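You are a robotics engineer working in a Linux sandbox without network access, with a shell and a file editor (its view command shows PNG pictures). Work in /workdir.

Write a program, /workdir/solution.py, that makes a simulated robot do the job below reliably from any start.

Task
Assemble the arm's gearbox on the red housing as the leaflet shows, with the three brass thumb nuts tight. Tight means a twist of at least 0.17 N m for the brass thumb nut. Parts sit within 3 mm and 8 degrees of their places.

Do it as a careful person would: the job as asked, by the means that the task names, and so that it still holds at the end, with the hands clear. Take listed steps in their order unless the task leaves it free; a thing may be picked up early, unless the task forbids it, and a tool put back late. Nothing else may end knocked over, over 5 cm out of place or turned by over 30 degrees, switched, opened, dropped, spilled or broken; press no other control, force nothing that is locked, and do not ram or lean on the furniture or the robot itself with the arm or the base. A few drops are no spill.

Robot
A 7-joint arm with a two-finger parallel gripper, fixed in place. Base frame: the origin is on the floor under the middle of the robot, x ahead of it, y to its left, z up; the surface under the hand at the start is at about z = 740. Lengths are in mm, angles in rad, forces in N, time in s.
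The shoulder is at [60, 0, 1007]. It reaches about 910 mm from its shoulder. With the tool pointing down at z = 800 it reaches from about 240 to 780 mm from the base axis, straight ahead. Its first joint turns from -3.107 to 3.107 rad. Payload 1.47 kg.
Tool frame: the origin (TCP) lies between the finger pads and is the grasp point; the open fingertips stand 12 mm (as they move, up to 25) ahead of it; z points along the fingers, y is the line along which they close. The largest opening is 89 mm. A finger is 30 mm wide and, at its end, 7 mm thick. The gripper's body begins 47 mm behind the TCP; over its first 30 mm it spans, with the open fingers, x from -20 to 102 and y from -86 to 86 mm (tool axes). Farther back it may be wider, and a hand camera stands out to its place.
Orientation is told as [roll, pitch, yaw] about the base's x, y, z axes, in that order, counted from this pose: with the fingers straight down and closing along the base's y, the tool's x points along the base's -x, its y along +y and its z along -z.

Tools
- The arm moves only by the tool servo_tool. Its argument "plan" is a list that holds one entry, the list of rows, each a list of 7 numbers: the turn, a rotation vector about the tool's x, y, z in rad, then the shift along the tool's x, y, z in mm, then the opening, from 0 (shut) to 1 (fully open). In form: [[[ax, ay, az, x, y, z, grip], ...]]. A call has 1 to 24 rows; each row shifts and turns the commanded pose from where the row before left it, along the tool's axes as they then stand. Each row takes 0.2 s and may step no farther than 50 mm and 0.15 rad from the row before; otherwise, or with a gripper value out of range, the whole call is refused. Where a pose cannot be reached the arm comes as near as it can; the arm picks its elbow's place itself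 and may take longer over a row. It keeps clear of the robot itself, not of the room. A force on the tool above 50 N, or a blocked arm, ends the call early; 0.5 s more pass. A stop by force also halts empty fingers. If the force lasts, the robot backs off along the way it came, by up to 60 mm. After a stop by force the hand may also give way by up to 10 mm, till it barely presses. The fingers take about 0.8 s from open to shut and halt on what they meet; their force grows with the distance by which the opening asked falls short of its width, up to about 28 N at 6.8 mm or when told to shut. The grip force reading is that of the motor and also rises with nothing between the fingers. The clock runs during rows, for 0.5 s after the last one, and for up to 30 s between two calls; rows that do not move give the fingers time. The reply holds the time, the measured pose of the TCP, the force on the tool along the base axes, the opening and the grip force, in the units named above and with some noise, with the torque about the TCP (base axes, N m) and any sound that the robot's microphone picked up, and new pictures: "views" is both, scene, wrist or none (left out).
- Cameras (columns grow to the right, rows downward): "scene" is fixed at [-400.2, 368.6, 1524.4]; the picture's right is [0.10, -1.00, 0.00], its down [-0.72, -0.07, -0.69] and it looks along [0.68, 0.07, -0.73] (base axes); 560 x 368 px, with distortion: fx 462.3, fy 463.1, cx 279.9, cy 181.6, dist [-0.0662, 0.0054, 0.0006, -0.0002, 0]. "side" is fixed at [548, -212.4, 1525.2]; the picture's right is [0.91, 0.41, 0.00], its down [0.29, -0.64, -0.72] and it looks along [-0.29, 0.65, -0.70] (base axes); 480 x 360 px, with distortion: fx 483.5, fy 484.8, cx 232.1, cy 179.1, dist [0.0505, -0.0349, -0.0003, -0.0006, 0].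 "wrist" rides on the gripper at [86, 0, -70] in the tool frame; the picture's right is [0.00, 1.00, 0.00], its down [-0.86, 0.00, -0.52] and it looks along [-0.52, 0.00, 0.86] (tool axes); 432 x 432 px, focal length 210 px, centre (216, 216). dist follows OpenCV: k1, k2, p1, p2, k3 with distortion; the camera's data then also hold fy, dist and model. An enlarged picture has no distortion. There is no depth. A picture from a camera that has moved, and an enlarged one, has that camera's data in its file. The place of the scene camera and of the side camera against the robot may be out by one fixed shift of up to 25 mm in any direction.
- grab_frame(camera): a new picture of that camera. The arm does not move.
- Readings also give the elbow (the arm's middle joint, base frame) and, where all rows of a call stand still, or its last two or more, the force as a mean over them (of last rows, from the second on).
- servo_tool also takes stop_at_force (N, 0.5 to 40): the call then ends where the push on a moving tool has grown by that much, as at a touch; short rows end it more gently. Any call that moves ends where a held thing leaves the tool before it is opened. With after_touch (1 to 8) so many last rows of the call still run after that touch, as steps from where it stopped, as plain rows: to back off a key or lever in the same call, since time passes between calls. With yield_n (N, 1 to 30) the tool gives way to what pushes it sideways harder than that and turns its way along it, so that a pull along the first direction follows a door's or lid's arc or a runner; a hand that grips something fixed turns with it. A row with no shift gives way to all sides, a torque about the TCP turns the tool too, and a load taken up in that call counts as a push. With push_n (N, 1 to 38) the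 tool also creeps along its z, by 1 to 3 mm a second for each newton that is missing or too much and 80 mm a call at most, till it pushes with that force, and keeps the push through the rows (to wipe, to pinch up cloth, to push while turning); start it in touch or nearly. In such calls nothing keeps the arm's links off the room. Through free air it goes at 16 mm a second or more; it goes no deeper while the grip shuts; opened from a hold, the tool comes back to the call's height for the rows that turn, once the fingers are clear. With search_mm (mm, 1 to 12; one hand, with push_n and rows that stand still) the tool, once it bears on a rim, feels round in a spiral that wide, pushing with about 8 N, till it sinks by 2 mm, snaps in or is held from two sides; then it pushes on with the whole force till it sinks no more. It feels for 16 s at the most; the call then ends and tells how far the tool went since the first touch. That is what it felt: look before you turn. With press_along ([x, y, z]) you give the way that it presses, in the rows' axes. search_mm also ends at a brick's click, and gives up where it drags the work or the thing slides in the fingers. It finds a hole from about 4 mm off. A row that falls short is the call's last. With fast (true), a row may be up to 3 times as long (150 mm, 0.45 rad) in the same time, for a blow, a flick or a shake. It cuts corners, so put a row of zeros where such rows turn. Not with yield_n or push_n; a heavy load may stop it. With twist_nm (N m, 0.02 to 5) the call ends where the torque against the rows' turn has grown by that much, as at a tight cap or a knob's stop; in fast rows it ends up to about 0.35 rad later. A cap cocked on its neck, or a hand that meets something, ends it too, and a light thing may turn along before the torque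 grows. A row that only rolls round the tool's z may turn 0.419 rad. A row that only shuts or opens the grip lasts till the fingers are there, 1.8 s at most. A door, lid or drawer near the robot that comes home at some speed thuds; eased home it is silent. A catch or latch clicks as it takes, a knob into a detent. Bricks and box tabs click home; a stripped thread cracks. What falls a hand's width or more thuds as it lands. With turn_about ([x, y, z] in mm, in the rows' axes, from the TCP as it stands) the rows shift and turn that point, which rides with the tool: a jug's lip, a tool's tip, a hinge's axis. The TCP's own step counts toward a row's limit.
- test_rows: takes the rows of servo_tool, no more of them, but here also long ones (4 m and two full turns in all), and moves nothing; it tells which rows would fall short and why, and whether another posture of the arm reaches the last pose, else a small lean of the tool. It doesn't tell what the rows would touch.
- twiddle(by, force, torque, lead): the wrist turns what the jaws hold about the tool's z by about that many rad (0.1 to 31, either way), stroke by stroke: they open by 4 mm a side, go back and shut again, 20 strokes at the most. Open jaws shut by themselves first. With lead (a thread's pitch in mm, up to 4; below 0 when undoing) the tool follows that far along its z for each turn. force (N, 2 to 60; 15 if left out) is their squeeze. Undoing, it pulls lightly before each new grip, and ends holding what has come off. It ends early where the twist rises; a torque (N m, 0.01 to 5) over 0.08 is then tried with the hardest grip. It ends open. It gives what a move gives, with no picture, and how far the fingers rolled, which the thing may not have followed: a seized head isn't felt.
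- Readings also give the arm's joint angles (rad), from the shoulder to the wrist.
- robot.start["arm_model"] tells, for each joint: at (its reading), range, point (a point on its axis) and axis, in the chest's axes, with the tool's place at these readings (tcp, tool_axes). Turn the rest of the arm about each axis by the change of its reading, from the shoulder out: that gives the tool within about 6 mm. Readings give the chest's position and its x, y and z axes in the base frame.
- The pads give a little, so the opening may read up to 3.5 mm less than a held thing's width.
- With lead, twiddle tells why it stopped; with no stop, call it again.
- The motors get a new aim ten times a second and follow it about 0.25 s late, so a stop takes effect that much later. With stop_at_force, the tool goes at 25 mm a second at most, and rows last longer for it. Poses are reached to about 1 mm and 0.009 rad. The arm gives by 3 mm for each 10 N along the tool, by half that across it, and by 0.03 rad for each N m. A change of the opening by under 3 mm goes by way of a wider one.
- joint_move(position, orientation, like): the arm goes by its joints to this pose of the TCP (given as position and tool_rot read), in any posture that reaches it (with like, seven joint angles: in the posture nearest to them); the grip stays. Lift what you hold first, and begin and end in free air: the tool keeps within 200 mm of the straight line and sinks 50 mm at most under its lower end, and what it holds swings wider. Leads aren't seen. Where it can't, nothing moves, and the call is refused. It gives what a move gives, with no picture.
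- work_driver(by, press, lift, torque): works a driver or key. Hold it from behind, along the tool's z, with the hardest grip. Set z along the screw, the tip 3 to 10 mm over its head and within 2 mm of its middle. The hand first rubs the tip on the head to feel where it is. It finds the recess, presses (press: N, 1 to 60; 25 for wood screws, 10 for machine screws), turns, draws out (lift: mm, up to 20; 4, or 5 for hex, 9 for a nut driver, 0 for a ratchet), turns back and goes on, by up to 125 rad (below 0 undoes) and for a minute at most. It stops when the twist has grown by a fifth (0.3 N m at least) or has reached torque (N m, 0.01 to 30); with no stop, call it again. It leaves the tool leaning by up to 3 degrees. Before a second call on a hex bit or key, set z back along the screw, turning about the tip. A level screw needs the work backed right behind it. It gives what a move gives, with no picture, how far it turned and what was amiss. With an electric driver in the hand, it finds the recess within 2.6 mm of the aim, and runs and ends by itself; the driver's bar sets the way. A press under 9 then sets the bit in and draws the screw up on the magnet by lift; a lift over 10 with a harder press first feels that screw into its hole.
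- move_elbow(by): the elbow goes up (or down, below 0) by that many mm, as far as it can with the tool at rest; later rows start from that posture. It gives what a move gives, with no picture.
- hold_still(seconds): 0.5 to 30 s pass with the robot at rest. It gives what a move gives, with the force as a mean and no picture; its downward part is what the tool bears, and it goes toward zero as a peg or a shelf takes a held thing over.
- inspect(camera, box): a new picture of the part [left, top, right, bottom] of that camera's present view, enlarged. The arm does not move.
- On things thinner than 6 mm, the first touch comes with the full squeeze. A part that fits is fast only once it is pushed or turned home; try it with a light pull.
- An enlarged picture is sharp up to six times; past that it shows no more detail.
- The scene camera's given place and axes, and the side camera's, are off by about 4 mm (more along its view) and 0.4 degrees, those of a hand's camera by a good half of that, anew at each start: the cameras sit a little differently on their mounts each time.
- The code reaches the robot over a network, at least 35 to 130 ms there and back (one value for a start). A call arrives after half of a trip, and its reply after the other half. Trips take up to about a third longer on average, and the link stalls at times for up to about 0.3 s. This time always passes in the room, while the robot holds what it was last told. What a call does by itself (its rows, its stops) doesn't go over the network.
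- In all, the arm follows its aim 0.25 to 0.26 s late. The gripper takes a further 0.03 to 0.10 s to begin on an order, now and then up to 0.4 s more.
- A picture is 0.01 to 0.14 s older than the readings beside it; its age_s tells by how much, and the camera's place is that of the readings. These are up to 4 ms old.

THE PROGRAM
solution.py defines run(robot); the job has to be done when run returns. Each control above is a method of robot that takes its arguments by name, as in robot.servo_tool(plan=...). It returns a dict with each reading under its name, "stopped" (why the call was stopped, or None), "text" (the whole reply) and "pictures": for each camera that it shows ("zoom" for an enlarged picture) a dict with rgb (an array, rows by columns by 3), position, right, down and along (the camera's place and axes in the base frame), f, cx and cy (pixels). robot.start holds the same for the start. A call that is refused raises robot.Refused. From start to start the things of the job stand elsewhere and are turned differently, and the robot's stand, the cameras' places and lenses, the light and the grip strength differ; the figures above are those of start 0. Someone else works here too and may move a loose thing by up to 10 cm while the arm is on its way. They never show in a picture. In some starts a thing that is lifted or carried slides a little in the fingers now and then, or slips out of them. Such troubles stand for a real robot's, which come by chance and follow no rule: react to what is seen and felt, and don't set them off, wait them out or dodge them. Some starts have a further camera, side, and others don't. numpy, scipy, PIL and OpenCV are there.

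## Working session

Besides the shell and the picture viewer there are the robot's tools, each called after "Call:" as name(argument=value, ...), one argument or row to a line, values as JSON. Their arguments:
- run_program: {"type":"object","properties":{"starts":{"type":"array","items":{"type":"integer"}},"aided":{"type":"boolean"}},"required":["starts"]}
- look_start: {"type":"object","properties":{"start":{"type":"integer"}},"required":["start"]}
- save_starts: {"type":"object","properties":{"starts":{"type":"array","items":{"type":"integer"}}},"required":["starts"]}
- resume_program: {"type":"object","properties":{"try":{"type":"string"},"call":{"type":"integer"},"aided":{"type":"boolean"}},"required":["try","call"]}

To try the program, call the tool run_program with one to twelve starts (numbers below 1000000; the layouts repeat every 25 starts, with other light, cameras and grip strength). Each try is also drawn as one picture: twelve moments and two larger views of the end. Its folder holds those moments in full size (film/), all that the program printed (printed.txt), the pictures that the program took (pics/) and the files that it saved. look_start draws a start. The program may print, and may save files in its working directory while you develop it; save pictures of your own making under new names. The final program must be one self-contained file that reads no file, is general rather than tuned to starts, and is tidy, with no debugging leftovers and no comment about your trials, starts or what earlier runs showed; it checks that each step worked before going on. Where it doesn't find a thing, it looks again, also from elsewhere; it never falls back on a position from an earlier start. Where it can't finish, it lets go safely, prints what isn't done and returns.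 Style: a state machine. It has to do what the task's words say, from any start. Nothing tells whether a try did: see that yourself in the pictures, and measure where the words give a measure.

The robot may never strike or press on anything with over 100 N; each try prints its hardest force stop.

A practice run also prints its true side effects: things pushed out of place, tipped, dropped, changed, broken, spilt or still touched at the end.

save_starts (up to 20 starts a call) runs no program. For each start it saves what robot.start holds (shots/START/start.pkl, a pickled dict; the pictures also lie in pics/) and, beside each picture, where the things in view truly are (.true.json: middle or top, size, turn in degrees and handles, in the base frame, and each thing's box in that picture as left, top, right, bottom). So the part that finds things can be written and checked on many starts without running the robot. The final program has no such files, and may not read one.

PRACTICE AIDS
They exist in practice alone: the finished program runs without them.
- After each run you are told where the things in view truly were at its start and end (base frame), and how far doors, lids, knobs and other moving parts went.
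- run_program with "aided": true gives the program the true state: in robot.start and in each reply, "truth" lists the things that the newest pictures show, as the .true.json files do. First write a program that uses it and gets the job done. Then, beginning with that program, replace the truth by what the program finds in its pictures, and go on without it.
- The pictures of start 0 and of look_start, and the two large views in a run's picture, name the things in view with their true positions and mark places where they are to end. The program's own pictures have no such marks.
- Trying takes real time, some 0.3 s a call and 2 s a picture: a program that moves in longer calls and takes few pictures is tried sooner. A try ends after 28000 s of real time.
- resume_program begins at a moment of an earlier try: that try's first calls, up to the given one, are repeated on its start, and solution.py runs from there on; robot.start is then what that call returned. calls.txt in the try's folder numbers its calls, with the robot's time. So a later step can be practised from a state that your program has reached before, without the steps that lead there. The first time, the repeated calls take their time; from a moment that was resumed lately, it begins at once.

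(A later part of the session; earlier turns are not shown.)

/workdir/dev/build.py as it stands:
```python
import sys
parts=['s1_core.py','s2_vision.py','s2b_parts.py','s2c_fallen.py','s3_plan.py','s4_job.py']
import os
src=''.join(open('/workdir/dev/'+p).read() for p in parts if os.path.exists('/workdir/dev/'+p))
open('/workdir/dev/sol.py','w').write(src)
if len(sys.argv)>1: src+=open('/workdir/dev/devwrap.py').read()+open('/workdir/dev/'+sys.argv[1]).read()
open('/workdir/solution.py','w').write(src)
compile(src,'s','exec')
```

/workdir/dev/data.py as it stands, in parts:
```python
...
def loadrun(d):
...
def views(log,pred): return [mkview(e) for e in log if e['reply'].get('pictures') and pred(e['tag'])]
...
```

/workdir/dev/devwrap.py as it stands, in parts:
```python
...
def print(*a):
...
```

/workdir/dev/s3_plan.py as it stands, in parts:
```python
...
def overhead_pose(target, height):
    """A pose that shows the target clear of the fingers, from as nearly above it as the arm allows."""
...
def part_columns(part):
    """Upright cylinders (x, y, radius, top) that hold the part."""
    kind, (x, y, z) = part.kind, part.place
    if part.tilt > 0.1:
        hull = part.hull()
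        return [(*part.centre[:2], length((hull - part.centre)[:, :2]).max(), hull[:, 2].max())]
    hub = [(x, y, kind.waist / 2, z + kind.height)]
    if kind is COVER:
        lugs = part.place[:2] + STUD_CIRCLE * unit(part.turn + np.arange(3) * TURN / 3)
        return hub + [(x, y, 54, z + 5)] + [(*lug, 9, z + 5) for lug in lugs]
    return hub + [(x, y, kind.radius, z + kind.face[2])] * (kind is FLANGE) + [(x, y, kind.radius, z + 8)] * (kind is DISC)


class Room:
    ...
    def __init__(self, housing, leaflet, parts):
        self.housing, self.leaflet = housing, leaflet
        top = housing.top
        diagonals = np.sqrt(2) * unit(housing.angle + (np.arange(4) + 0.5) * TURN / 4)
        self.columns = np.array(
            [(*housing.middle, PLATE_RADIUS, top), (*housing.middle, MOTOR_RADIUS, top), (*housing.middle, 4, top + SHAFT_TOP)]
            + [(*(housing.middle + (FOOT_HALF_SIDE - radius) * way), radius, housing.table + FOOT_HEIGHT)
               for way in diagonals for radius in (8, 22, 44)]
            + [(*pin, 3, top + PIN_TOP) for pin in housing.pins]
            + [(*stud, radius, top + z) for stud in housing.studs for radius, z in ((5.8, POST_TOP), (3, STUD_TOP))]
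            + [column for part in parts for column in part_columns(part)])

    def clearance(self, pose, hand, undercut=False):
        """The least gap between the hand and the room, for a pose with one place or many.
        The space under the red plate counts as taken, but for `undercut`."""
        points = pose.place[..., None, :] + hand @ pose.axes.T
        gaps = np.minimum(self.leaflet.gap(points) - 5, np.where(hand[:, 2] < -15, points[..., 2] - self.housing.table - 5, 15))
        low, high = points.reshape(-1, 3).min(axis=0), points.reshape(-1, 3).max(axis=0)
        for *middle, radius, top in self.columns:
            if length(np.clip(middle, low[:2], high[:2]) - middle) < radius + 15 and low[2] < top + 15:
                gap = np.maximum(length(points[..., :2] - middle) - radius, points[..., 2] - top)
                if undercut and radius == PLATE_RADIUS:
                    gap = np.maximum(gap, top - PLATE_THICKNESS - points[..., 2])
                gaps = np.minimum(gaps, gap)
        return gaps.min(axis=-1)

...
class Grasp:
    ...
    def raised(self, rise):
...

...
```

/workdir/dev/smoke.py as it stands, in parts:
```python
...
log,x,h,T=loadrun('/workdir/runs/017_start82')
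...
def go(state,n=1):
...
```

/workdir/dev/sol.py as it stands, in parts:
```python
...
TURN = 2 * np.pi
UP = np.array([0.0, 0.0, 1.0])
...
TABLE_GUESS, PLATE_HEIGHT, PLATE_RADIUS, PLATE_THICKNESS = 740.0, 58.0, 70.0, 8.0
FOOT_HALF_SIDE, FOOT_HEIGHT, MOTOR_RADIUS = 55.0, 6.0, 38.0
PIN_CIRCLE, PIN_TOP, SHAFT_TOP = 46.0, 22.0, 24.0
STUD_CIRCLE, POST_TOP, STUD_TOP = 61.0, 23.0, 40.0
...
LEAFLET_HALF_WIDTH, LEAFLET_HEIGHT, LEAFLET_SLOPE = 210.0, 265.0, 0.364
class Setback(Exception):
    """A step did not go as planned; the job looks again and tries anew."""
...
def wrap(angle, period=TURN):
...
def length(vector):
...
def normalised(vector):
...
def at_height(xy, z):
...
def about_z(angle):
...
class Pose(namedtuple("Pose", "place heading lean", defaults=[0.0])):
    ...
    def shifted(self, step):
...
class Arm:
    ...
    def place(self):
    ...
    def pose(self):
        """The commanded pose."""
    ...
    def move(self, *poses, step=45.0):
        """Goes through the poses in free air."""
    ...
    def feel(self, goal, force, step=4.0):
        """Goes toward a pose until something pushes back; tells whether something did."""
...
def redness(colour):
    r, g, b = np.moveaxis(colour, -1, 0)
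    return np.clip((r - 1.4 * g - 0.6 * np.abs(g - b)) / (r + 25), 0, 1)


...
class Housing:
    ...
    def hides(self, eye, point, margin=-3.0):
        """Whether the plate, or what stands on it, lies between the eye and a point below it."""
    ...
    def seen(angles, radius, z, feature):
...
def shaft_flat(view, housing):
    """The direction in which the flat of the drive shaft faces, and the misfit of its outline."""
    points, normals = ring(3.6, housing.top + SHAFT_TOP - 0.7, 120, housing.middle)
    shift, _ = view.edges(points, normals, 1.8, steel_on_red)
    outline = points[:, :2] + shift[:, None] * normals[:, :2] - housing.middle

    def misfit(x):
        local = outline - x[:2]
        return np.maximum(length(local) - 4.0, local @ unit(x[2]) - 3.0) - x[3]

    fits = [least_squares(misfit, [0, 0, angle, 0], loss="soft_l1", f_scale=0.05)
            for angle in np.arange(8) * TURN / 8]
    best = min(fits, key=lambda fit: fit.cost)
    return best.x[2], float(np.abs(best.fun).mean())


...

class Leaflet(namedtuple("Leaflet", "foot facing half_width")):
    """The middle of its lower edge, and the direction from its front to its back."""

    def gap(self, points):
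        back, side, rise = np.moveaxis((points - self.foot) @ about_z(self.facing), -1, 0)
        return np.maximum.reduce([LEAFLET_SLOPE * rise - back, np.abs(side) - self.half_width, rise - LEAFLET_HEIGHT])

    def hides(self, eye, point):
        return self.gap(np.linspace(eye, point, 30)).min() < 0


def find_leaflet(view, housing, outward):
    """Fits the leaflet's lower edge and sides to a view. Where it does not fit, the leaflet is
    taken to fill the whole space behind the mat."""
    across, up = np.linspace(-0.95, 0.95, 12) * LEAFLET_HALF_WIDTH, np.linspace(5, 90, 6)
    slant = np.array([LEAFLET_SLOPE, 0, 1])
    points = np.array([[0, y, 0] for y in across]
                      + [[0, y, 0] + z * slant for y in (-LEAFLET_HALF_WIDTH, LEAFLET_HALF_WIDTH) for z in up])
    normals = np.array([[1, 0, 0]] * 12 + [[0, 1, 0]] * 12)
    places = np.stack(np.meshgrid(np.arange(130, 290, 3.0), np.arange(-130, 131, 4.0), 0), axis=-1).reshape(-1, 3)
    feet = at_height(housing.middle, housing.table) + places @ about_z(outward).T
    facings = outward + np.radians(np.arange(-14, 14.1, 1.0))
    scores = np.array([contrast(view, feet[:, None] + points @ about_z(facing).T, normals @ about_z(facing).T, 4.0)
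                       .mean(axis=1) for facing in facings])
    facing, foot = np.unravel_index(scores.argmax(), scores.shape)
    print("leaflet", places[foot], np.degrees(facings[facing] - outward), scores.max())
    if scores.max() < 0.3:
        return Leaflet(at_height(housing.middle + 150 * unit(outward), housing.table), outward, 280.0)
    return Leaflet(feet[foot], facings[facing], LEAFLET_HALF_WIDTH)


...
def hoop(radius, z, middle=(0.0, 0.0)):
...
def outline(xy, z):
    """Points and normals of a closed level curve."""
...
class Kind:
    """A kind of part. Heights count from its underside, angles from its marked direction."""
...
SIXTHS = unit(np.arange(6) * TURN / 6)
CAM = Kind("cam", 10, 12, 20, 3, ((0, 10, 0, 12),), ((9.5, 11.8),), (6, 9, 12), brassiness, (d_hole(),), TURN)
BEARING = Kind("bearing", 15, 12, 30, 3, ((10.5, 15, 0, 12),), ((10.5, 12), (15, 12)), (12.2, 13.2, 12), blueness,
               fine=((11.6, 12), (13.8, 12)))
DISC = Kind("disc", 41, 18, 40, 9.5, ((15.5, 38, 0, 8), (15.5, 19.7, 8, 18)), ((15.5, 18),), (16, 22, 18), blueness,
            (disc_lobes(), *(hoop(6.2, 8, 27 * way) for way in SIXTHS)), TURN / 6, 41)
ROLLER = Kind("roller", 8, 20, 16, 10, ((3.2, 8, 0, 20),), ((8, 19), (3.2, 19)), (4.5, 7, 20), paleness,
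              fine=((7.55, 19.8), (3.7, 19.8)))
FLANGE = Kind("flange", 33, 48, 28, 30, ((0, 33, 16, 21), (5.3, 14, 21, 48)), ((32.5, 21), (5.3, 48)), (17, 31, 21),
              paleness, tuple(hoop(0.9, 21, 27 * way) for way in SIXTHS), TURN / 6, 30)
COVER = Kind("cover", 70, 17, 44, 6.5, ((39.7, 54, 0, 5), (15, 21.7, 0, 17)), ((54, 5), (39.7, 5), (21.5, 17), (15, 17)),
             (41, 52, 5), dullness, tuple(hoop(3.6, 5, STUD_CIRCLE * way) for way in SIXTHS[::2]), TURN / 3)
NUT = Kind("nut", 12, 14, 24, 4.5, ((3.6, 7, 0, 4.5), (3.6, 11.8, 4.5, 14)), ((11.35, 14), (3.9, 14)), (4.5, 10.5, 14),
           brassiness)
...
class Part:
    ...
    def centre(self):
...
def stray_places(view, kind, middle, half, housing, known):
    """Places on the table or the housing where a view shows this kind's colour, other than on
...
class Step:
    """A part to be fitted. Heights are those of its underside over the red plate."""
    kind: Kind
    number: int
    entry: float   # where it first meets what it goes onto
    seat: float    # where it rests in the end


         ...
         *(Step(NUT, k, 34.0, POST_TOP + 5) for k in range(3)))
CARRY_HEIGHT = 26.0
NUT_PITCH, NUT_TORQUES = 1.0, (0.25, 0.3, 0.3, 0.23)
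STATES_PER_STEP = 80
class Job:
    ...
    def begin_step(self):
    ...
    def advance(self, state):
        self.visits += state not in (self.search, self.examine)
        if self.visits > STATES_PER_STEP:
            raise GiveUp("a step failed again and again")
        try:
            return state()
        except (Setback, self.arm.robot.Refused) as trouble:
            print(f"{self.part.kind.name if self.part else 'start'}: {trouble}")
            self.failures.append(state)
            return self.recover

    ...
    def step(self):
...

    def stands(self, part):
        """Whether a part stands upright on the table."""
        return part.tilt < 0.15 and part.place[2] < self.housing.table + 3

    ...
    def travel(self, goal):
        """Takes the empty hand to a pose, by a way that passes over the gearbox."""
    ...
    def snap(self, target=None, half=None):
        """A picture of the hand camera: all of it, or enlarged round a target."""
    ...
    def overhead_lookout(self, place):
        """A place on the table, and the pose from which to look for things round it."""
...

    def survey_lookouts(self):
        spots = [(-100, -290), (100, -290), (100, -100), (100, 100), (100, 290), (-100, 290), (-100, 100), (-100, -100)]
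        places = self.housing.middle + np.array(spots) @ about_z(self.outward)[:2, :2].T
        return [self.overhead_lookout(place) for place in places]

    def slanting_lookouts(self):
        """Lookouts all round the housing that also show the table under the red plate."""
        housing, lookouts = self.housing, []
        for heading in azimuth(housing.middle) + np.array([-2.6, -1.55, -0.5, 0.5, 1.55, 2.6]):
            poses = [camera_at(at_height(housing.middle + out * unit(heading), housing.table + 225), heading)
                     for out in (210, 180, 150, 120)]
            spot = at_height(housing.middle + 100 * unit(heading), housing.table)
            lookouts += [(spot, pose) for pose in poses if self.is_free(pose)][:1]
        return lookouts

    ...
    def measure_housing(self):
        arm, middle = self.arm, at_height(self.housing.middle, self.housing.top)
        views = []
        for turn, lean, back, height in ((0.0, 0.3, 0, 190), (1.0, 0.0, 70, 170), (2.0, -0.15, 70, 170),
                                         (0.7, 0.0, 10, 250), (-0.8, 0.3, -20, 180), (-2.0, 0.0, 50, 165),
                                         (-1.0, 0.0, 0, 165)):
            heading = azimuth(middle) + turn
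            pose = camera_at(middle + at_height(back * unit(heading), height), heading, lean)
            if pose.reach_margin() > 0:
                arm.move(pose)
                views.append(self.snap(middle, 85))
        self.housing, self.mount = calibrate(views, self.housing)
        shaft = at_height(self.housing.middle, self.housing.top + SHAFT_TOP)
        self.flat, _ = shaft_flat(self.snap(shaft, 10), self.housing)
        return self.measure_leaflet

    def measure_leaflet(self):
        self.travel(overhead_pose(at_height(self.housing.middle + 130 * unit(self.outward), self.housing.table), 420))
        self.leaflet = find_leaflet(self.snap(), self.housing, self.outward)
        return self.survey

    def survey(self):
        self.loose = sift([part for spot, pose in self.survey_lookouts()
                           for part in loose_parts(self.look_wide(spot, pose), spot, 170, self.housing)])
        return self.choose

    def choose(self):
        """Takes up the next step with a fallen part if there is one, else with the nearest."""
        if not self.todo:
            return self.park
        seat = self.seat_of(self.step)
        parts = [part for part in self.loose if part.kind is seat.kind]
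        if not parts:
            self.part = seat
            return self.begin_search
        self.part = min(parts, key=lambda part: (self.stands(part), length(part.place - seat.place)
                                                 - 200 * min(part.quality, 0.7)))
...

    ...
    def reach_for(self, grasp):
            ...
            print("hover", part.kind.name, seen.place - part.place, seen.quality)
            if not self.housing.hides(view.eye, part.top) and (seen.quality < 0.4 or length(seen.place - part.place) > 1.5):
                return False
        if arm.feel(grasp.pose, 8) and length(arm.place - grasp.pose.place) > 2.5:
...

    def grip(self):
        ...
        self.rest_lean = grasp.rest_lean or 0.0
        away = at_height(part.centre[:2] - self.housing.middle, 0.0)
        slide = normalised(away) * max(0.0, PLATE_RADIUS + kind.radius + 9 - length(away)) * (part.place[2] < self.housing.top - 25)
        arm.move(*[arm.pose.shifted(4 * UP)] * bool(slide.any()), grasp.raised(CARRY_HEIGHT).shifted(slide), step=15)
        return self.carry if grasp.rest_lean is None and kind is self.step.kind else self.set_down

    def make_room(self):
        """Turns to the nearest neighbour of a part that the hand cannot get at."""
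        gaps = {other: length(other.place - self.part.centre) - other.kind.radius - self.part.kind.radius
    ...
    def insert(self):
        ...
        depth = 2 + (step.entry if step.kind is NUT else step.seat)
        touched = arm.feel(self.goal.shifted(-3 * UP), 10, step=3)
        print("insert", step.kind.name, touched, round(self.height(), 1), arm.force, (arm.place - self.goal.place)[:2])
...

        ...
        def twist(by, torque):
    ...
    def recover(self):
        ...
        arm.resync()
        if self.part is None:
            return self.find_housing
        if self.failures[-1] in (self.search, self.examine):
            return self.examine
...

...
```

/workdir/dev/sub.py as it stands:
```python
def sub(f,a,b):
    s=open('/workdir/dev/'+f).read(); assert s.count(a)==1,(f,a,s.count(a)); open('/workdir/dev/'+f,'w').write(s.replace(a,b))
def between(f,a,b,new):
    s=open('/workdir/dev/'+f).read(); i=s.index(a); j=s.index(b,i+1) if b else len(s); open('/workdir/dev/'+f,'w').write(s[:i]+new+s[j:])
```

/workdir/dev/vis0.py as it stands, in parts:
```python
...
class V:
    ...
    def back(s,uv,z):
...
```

```bash
cd /workdir/dev; cat smoke.py; cat ev.py; ls /workdir/runs/020_start105; head -5 /workdir/runs/020_start105/calls.txt; ls /workdir/runs/020_start105/pics | head
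```

```text
# runs every state on a kinematic mock robot with logged pictures, to catch exceptions
from data import *
import sol, traceback, builtins
sol.print=lambda *a: None
log,x,h,T=loadrun('/workdir/runs/017_start82')
class Mock:
    class Refused(Exception): pass
    def __init__(s): s.start=dict(log[0]['state']); s.p=np.array(s.start['position'],float); s.R=Rof(s.start['tool_rot']); s.w=89; s.obj=16; s.head=wrap(bearing_of(s.R[:,0])-azimuth(s.p))
    def reply(s,stopped=None):
        s.head+=wrap(bearing_of(s.R[:,0])-azimuth(s.p)-s.head)
        return dict(position=list(s.p),tool_rot=list(Rotation.from_matrix(s.R@np.diag([-1.,1,-1])).as_euler('xyz')),grip_width=s.w,wrist_force=[0,0,0],stopped=stopped,text='',**{'joint angles':[0,0,0,0,0,1,-s.head]})
    def servo_tool(s,plan,**o):
        assert 1<=len(plan[0])<=24
        for r in plan[0]:
            assert length(np.array(r[:3]))<=.15 and length(np.array(r[3:6]))<=50 and 0<=r[6]<=1,r
            s.p=s.p+s.R@r[3:6]; s.R=s.R@Rotation.from_rotvec(r[:3]).as_matrix(); s.w=max(89*r[6],s.obj if r[6]==0 else 0); s.reply()
        return s.reply()
    def hold_still(s,**o): return s.reply()
    def twiddle(s,**o): return s.reply('torque asked for')
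m=Mock(); j=Job(m); j.housing=h; j.leaflet=Leaflet(*x['leaflet']); j.outward=x['outward']; j.flat=x['flat']; j.mount=x['mount']
P=[e for e in log if e['reply'].get('pictures')]
def snap(target=None,half=None):
    name=cur.__name__; E=[e for e in P if e['tag'].startswith(name) and (not j.part or j.part.kind.name in e['tag'])] or P
    return mkview(min(E,key=lambda e:length(np.array(e['state']['position'])-m.p)))
j.snap=snap
def go(state,n=1):
    global cur
    for _ in range(n):
        cur=state
        if j.part: m.obj=j.part.kind.waist
        try: state=j.advance(state)
        except GiveUp as e: print(cur.__name__,'GiveUp',e); return
        print(cur.__name__+('!' if state==j.recover else ''),end=' ')
        if state is None: break
    print('->',state and state.__name__); return state
go(j.survey,14)
j.arm.set_opening(40); j.part=[p for p in j.loose if p.kind is ROLLER][0]; go(j.begin_search,5)
j.doubts=[Part(ROLLER,j.part.place+[0,0,8],0,1.0,(1.,0,0))]; j.loose=[p for p in j.loose if p is not j.part and p.kind is not ROLLER]; j.lookouts=[]; go(j.search,6)
m.obj=16; j.arm.shut(); j.failures=[j.set_down]*2; go(j.recover,3)
j.fitted=[Part(CAM,at_height(h.middle,h.top))]*3; j.todo=list(STEPS[-1:]); j.part=j.seat_of(j.step); go(j.take_up,6)
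j.arm.shut(); j.let_go(); go(j.park); go(j.make_room)
from data import *
import sol,re
from multiprocessing import Pool
TR={}
for d in RUNS:
    TR[int(d.split('start')[1])%25]=[(k,np.array(c)) for (k,c),t in loadrun(d)[3].items()]
def one(d):
    log,x,h,_=loadrun(d); T=TR[int(d.split('start')[1])%25]
    job=Job.__new__(Job); job.housing=h; job.outward=x['outward']
    V=views(log,lambda t:t.split(' ')[0]=='survey')[:8]
    if len(V)<8: return d,None
    allp=[p for v,pl in zip(V,[s for s,_ in job.survey_lookouts()]) for p in loose_parts(v,pl,170,h)]; S=sift(allp); out=[]
    for k,c in T:
        q=[p.quality for p in S if p.kind.name==k and length(p.place[:2]-c[:2])<(14 if k=='cover' else 4)]
        out.append((k,max(q,default=0),sum(p.kind.name==k and length(p.place[:2]-c[:2])<(14 if k=='cover' else 4) for p in allp)))
    false=[(p.kind.name,round(p.quality,2),p.place[:2].round().tolist()) for p in S if not any(p.kind.name==k and length(p.place[:2]-c[:2])<(14 if k=='cover' else 4) for k,c in T)]
    return d,(out,false)
if __name__=='__main__':
    D=sorted(d for d in glob.glob('/workdir/runs/0*_start*') if int(d.split('/')[-1][:3])>=9 and '013_' not in d and int(d.split('start')[1])%25 in TR)
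    R=[(d,r) for d,r in Pool(4).map(one,D) if r]
    print(len(R),'runs')
    for k in KN: print(k,np.sort([q for d,(o,f) in R for n,q,_ in o if n==k])[:8].round(2),'med',np.median([q for d,(o,f) in R for n,q,_ in o if n==k]).round(2))
    for d,(o,f) in R:
        if f: print(d[-11:],f)
calls.txt
film
film.png
log.pkl
pics
printed.txt
solution.py
trace.txt
1 5.1 s servo_tool
2 5.2 s grab_frame
3 7.3 s servo_tool
4 7.4 s inspect
5 10.4 s servo_tool
000_scene.json
000_scene.png
000_side.json
000_side.png
000_wrist.json
000_wrist.png
003_wrist.json
003_wrist.png
005_zoom.json
005_zoom.png
```

```bash
cd /workdir/dev; cat > an12.py <<'E'
from data import *
R=[]
for d in sorted(glob.glob('/workdir/runs/0*_start*')):
    if int(d.split('/')[-1][:3])<16: continue
    try: log,x,h,_=loadrun(d)
    except Exception as e: continue
    V=views(log,lambda t:t.startswith('measure_housing'))
    if not V or h is None: continue
    f,m=shaft_flat(V[-1],h); R.append((m,np.degrees(wrap(f-h.angle)),d[-12:]))
for r in sorted(R)[::-1][:10]: print(r)
print(len(R),np.median([r[0] for r in R]),np.abs([r[1] for r in R]).max())
E
OMP_NUM_THREADS=1 python3 an12.py; cat /tmp/ev.txt
```

```text
(0.07309389965465202, np.float64(-0.15131898588723267), '019_start104')
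(0.0702472200065835, np.float64(-0.07035843773809866), '018_start104')
(0.06710074718908529, np.float64(-1.1192616311591796), '/019_start86')
(0.06549534822438355, np.float64(-0.608441114592109), '/018_start85')
(0.06463708586095922, np.float64(-0.9593468391504233), '/018_start84')
(0.06273029592907588, np.float64(-1.1125896307178507), '020_start125')
(0.06257876112536802, np.float64(-0.5781119672237782), '/019_start85')
(0.06217328799807469, np.float64(-0.009792019303057418), '020_start107')
(0.061959848517006415, np.float64(-0.13010544779072614), '/019_start84')
(0.06139839306214108, np.float64(-0.954289124120642), '/016_start60')
36 0.05537883024474262 3.4988828983513263
```

```bash
cd /workdir/dev; cat > edit21.py <<'E'
from sub import *
import re
# debug prints
s=open('s4_job.py').read()
s,n=re.subn(r'\n *print\("(hover|grasp|rest|held|insert|search|twiddle|seated|above|examine)".*','',s); print(n)
open('s4_job.py','w').write(s)
sub('s4_job.py','touched = arm.feel(self.goal.shifted(-3 * UP), 10, step=3)','arm.feel(self.goal.shifted(-3 * UP), 10, step=3)')
# leaflet: look again from elsewhere
between('s2_vision.py','class Leaflet(','    def gap(','''class Leaflet(namedtuple("Leaflet", "foot facing quality")):
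    """The middle of its lower edge, and the direction from its front to its back."""

''')
sub('s2_vision.py','''        return np.maximum.reduce([LEAFLET_SLOPE * rise - back, np.abs(side) - self.half_width, rise - LEAFLET_HEIGHT])''',
'''        return np.max([LEAFLET_SLOPE * rise - back, np.abs(side) - LEAFLET_HALF_WIDTH, rise - LEAFLET_HEIGHT], axis=0)''')
sub('s2_vision.py','''    """Fits the leaflet's lower edge and sides to a view. Where it does not fit, the leaflet is
    taken to fill the whole space behind the mat."""''','''    """Fits the leaflet's lower edge and sides to a view."""''')
between('s2_vision.py','    print("leaflet"',None,'''    return Leaflet(feet[foot], facings[facing], float(scores.max()))
''')
between('s4_job.py','    def measure_leaflet','    def survey(self)','''    def measure_leaflet(self):
        """Finds the leaflet, which the hand has to keep clear of."""
        fits = []
        for aside in (0, -120, 120):
            self.travel(overhead_pose(self.on_mat(130, aside), 420))
            fits.append(find_leaflet(self.snap(), self.housing, self.outward))
            if fits[-1].quality > 0.4:
                break
        self.leaflet = max(fits, key=lambda fit: fit.quality)
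        return self.survey

''')
between('s4_job.py','    def survey_lookouts','    def slanting_lookouts','''    def survey_lookouts(self):
        spots = [(100 * out, aside) for out, aside in ((-1, -290), (1, -290), (1, -100), (1, 100),
                                                       (1, 290), (-1, 290), (-1, 100), (-1, -100))]
        return [self.overhead_lookout(self.on_mat(*spot)) for spot in spots]

''')
sub('s4_job.py','''        spots = [(100 * out, aside) for out, aside in ((-1, -290), (1, -290), (1, -100), (1, 100),
                                                       (1, 290), (-1, 290), (-1, 100), (-1, -100))]
        return [self.overhead_lookout(self.on_mat(*spot)) for spot in spots]
''','''        return [self.overhead_lookout(self.on_mat(*spot)) for spot in SURVEY_SPOTS]
''')
sub('s4_job.py','CARRY_HEIGHT = 26.0\n','''SURVEY_SPOTS = ((-100, -290), (100, -290), (100, -100), (100, 100), (100, 290), (-100, 290), (-100, 100), (-100, -100))
CARRY_HEIGHT = 26.0
''')
sub('s4_job.py','''    def stands(self, part):''','''    def on_mat(self, out, aside):
        """The place on the table that lies so far beyond the housing and to its left."""
        return at_height(self.housing.middle, self.housing.table) + about_z(self.outward) @ [out, aside, 0]

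    def stands(self, part):''')
# shaft flat is checked
sub('s2_vision.py','''    """The direction in which the flat of the drive shaft faces, and the misfit of its outline."""''','''    """The direction in which the flat of the drive shaft faces."""''')
sub('s2_vision.py','''    return best.x[2], float(np.abs(best.fun).mean())''','''    if np.abs(best.fun).mean() > 0.2:
        raise Setback("the shaft's flat is not clear")
    return best.x[2]''')
sub('s4_job.py','self.flat, _ = shaft_flat','self.flat = shaft_flat')
# long lines
sub('s2b_parts.py','''COVER = Kind("cover", 70, 17, 44, 6.5, ((39.7, 54, 0, 5), (15, 21.7, 0, 17)), ((54, 5), (39.7, 5), (21.5, 17), (15, 17)),
             (41, 52, 5), dullness, tuple(hoop(3.6, 5, STUD_CIRCLE * way) for way in SIXTHS[::2]), TURN / 3)''',
'''COVER = Kind("cover", 70, 17, 44, 6.5, ((39.7, 54, 0, 5), (15, 21.7, 0, 17)),
             ((54, 5), (39.7, 5), (21.5, 17), (15, 17)), (41, 52, 5), dullness,
             tuple(hoop(3.6, 5, STUD_CIRCLE * way) for way in SIXTHS[::2]), TURN / 3)''')
sub('s3_plan.py','''    return hub + [(x, y, kind.radius, z + kind.face[2])] * (kind is FLANGE) + [(x, y, kind.radius, z + 8)] * (kind is DISC)''',
'''    if kind in (DISC, FLANGE):
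        return hub + [(x, y, kind.radius, z + kind.body[0][3])]
    return hub''')
sub('s3_plan.py','''            [(*housing.middle, PLATE_RADIUS, top), (*housing.middle, MOTOR_RADIUS, top), (*housing.middle, 4, top + SHAFT_TOP)]''',
'''            [(*housing.middle, radius, top + z) for radius, z in ((PLATE_RADIUS, 0), (MOTOR_RADIUS, 0), (4, SHAFT_TOP))]''')
sub('s3_plan.py','''        gaps = np.minimum(self.leaflet.gap(points) - 5, np.where(hand[:, 2] < -15, points[..., 2] - self.housing.table - 5, 15))''',
'''        over_table = np.where(hand[:, 2] < -15, points[..., 2] - self.housing.table - 5, 15)
        gaps = np.minimum(self.leaflet.gap(points) - 5, over_table)''')
sub('s4_job.py','''            if not self.housing.hides(view.eye, part.top) and (seen.quality < 0.4 or length(seen.place - part.place) > 1.5):
''','''            moved = seen.quality < 0.4 or length(seen.place - part.place) > 1.5
            if moved and not self.housing.hides(view.eye, part.top):
''')
between('s4_job.py','        away = at_height(part.centre[:2] - self.housing.middle, 0.0)','        return self.carry if','''        away = at_height(part.centre[:2] - self.housing.middle, 0.0)
        overhang = PLATE_RADIUS + kind.radius + 9 - length(away)
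        if overhang > 0 and part.place[2] < self.housing.top - 25:
            arm.move(arm.pose.shifted(4 * UP), grasp.raised(CARRY_HEIGHT).shifted(overhang * normalised(away)), step=15)
        else:
            arm.move(grasp.raised(CARRY_HEIGHT), step=15)
''')
sub('s4_job.py','''        if self.part is None:
            return self.find_housing
''','''        if not self.todo:
            return None
        if self.part is None:
            return self.find_housing
''')
sub('s4_job.py','''        except (Setback, self.arm.robot.Refused) as trouble:''','''        except (Setback, self.arm.robot.Refused, ValueError) as trouble:''')
E
python3 edit21.py; python3 build.py; grep -n "print" sol.py; awk 'length>120 {print FILENAME": "FNR": "length}' sol.py; grep -n half_width sol.py; OMP_NUM_THREADS=1 python3 smoke.py; cat /tmp/ev.txt
```

```text
11
1262:            print(f"Not done, as {reason}: " + ", ".join(step.kind.name for step in self.todo))
1271:            print(f"{self.part.kind.name if self.part else 'start'}: {trouble}")
1679:                print(f"{kind.name}: it sits turned")
survey choose locate grip carry check_hold insert release check_height check_turn choose locate grip carry -> check_hold
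begin_search search examine search examine -> search
search weigh_doubts take_up grip set_down begin_search -> search
recover put_down begin_search -> search
take_up take_hold_of_nut tighten release check_height! recover -> begin_search
park -> None
make_room GiveUp the hand cannot get at the nut
```

```bash
cd /workdir/dev; cat > lint.py <<'E'
import ast,re,collections
src=open('/workdir/solution.py').read(); t=ast.parse(src)
words=collections.Counter(re.findall(r'[A-Za-z_]\w*',src))
for n in ast.walk(t):
    if isinstance(n,(ast.FunctionDef,ast.ClassDef)) and words[n.name]<2 and not n.name.startswith('__'): print('unused def',n.name)
    if isinstance(n,ast.alias) and words[(n.asname or n.name)]<2: print('unused import',n.name)
for n in t.body:
    if isinstance(n,ast.Assign):
        for x in ast.walk(n.targets[0]):
            if isinstance(x,ast.Name) and words[x.id]<2: print('unused const',x.id)
for f in ast.walk(t):
    if isinstance(f,ast.FunctionDef):
        st={x.id for x in ast.walk(f) if isinstance(x,ast.Name) and isinstance(x.ctx,ast.Store)}|{a.arg for a in f.args.args}
        ld={x.id for x in ast.walk(f) if isinstance(x,ast.Name) and isinstance(x.ctx,ast.Load)}
        u=st-ld-{'_','self'}
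        if u: print(f.name,u)
at=collections.Counter(x.attr for x in ast.walk(t) if isinstance(x,ast.Attribute) and isinstance(x.ctx,ast.Load))
for x in {x.attr for x in ast.walk(t) if isinstance(x,ast.Attribute) and isinstance(x.ctx,ast.Store)}:
    if not at[x]: print('attr never read',x)
E
python3 lint.py; sed -n '/def insert/,/def release/p' s4_job.py; sed -n '/def search/,/def weigh/p' s4_job.py; grep -n "#" /workdir/solution.py | grep -v '# ---'; ps aux | grep ev.py | wc -l
```

```text
dullness {'b'}
    def insert(self):
        arm, step = self.arm, self.step
        depth = 2 + (step.entry if step.kind is NUT else step.seat)
        arm.feel(self.goal.shifted(-3 * UP), 10, step=3)
        for _ in range(2):
            if self.height() > depth:
                arm.press(15, search_mm=4)
        if self.height() > depth:
            raise Setback("it does not go in")
        self.part = self.seat_of(step)
        return self.tighten if step.kind is NUT else self.release

    def tighten(self):
        """Runs the nut down till the twist rises, then gives it a few firm strokes."""
        arm = self.arm

        def twist(by, torque):
            reply = arm.call("twiddle", by=by, force=20, torque=torque, lead=NUT_PITCH)
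            return "torque asked for" in (reply["stopped"] or "")

        arm.holding = 0.0
        self.twisted = any(twist(31, 0.2) for _ in range(5)) and sum(twist(3, torque) for torque in NUT_TORQUES) > 0
        arm.resync()
        arm.grip = arm.width / FULL_OPENING
        return self.release

    def release(self):
    def search(self):
        """Takes the next picture, and notes the places in it where the part may be."""
        kind, housing, known = self.part.kind, self.housing, self.others
        if not self.lookouts:
            return self.weigh_doubts if self.missing(kind) else self.choose
        spot, pose = self.lookouts.pop(0)
        view = self.look_wide(spot, pose)
        new = [part for part in sift(loose_parts(view, spot, 170, housing))
               if all(length(part.place - other.place) > 6 for other in known)]
        self.loose += [part for part in new if part.kind is not kind and part.quality > 0.55
                       and any(step.kind is part.kind for step in self.todo)]
        strays = [pair for pair in stray_places(view, kind, spot, 170, housing, self.others)
                  if not self.leaflet.hides(view.eye, pair[1])]
        self.leads = [part.centre for part in new if part.kind is kind] + [p for m, p in strays[:3] if m > 0.25]
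        if length(spot[:2] - housing.middle) < PLATE_RADIUS + 10 and self.part.place[2] > housing.top - 5:
            self.leads.append(at_height(spot[:2], housing.top + 15 + kind.height / 2))
        return self.examine

    def examine(self):
        """Looks closely at the next lead, and sees how the part lies if it is there."""
        kind = self.part.kind
        self.leads = [lead for lead in self.leads if all(length(lead - old) > 12 for old in self.examined)]
        if not self.leads:
            return self.search
        lead = self.leads.pop(0)
        self.examined.append(lead)
        part = fit_body(self.look_round(kind, lead), kind, lead, self.housing, self.others)
        if part.quality < sure_fit(kind):
            self.doubts.append(part)
            return self.examine
        self.part = part
        return self.take_up

    def weigh_doubts(self):
22:# The robot.
30:# The housing. Heights count from the top of its red plate.
39:# The leaflet stands behind the housing, on a card that leans back.
136:        self.holding = 0.0   # the opening that the held part gives
572:    waist: float          # the diameter that the fingers hold
573:    tips: float           # the height of the fingertips on it
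574:    body: tuple           # (inner radius, outer radius, bottom, top) of the rings that it is made of
575:    circles: tuple        # (radius, height) of its clearest centred edges
576:    face: tuple           # (inner radius, outer radius, height) of an even face ...
577:    tint: object          # ... and the test for that face's colour
578:    marks: tuple = ()     # edges that tell its turn
579:    period: float = 0.0   # the turn after which it looks the same; 0 for a round part
580:    feet: float = 0.0     # how far out it stands on lobes or pins
581:    fine: tuple = ()      # circles that serve better from close by
1068:    rest_lean: float = None   # the lean at which the part is set down, if it cannot be fitted as it is held
1069:    slanting: bool = False    # the hand comes and leaves along its fingers
1216:    entry: float   # where it first meets what it goes onto
1217:    seat: float    # where it rests in the end
1238:        self.outward = self.flat = 0.0   # the directions across the mat and of the shaft's flat
1240:        self.loose = []      # the parts that are known to lie about
1241:        self.fitted = []     # the parts in their seats
1242:        self.part = None     # the part being worked on, where it was last
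1243:        self.held = None     # that part in the tool's axes, while it is in the fingers
1245:        self.goal = None     # the pose that brings the held part to its seat
1246:        self.lookouts, self.leads, self.examined, self.doubts = [], [], [], []   # of a search for a lost part
1251:        self.failures = []   # the states that met a setback
1252:        self.grasps = []     # the poses in which the hand went for a part
6
```

```bash
cd /workdir/dev; grep -n "entry" sol.py; cat > edit22.py <<'E'
from sub import *
sub('s2b_parts.py','''    r, g, b = np.moveaxis(colour, -1, 0)
    return np.clip(2.5 - 10''','''    r, g, _ = np.moveaxis(colour, -1, 0)
    return np.clip(2.5 - 10''')
between('s4_job.py','    """A part to be fitted.','SURVEY_SPOTS','''    """A part to be fitted, and the height of its underside over the red plate in the end."""
    kind: Kind
    number: int
    seat: float


STEPS = (Step(CAM, 0, 0.0), Step(BEARING, 0, 0.0), Step(DISC, 0, 0.0), *(Step(ROLLER, k, 0.0) for k in range(7)),
         Step(FLANGE, 0, 2.0), Step(COVER, 0, POST_TOP), *(Step(NUT, k, POST_TOP + 5) for k in range(3)))
''')
sub('s4_job.py','''NUT_PITCH, NUT_TORQUES = 1.0, (0.25, 0.3, 0.3, 0.23)''','''THREAD_START, THREAD_PITCH = 34.0, 1.0   # a nut's height as it first bears on its stud, and its way in a turn
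SNUG_TORQUE, FIRM_TORQUES = 0.2, (0.25, 0.3, 0.3, 0.23)''')
sub('s4_job.py','(step.entry if step.kind','(THREAD_START if step.kind')
sub('s4_job.py','lead=NUT_PITCH','lead=THREAD_PITCH')
sub('s4_job.py','''        self.twisted = any(twist(31, 0.2) for _ in range(5)) and sum(twist(3, torque) for torque in NUT_TORQUES) > 0
''','''        snug = any(twist(31, SNUG_TORQUE) for _ in range(5))
        self.twisted = snug and sum(twist(3, torque) for torque in FIRM_TORQUES) > 0
''')
sub('s4_job.py','''        strays = [pair for pair in stray_places(view, kind, spot, 170, housing, self.others)
                  if not self.leaflet.hides(view.eye, pair[1])]
        self.leads = [part.centre for part in new if part.kind is kind] + [p for m, p in strays[:3] if m > 0.25]
''','''        strays = [place for merit, place in stray_places(view, kind, spot, 170, housing, self.others)
                  if merit > 0.25 and not self.leaflet.hides(view.eye, place)]
        self.leads = [part.centre for part in new if part.kind is kind] + strays[:3]
''')
sub('s4_job.py','''    def insert(self):
''','''    def insert(self):
        """Lowers the part into its seat, and feels for the seat if it lands on a rim."""
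''')
E
python3 edit22.py; python3 build.py; python3 lint.py; awk 'length>120 {print FILENAME": "FNR": "length}' sol.py; OMP_NUM_THREADS=1 python3 smoke.py; cat /tmp/ev.txt
```

```text
1216:    entry: float   # where it first meets what it goes onto
1630:        depth = 2 + (step.entry if step.kind is NUT else step.seat)
survey choose locate grip carry check_hold insert release check_height check_turn choose locate grip carry -> check_hold
begin_search search examine search examine -> search
search weigh_doubts take_up grip set_down begin_search -> search
recover put_down begin_search -> search
take_up take_hold_of_nut tighten release check_height! recover -> begin_search
park -> None
make_room GiveUp the hand cannot get at the nut
```

```bash
cd /workdir/dev; cat >> smoke.py <<'E'
j.part=None; j.todo=list(STEPS); j.begin_step(); go(j.measure_leaflet); print(j.leaflet, x['leaflet'])
print(shaft_flat(views(log,lambda t:t.startswith('measure_housing'))[-1],h),x['flat'])
E
OMP_NUM_THREADS=1 python3 smoke.py | tail -3; sleep 120; cat /tmp/ev.txt; ps aux | grep ev.py | wc -l
```

```text
measure_leaflet -> survey
Leaflet(foot=array([463.26, 691.02, 739.5 ]), facing=np.float64(0.659140577199278), quality=0.540007472038269) (array([463.26, 691.02, 739.5 ]), np.float64(0.659140577199278), 210.0)
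5.493762706749136 5.493762706749136
6
```

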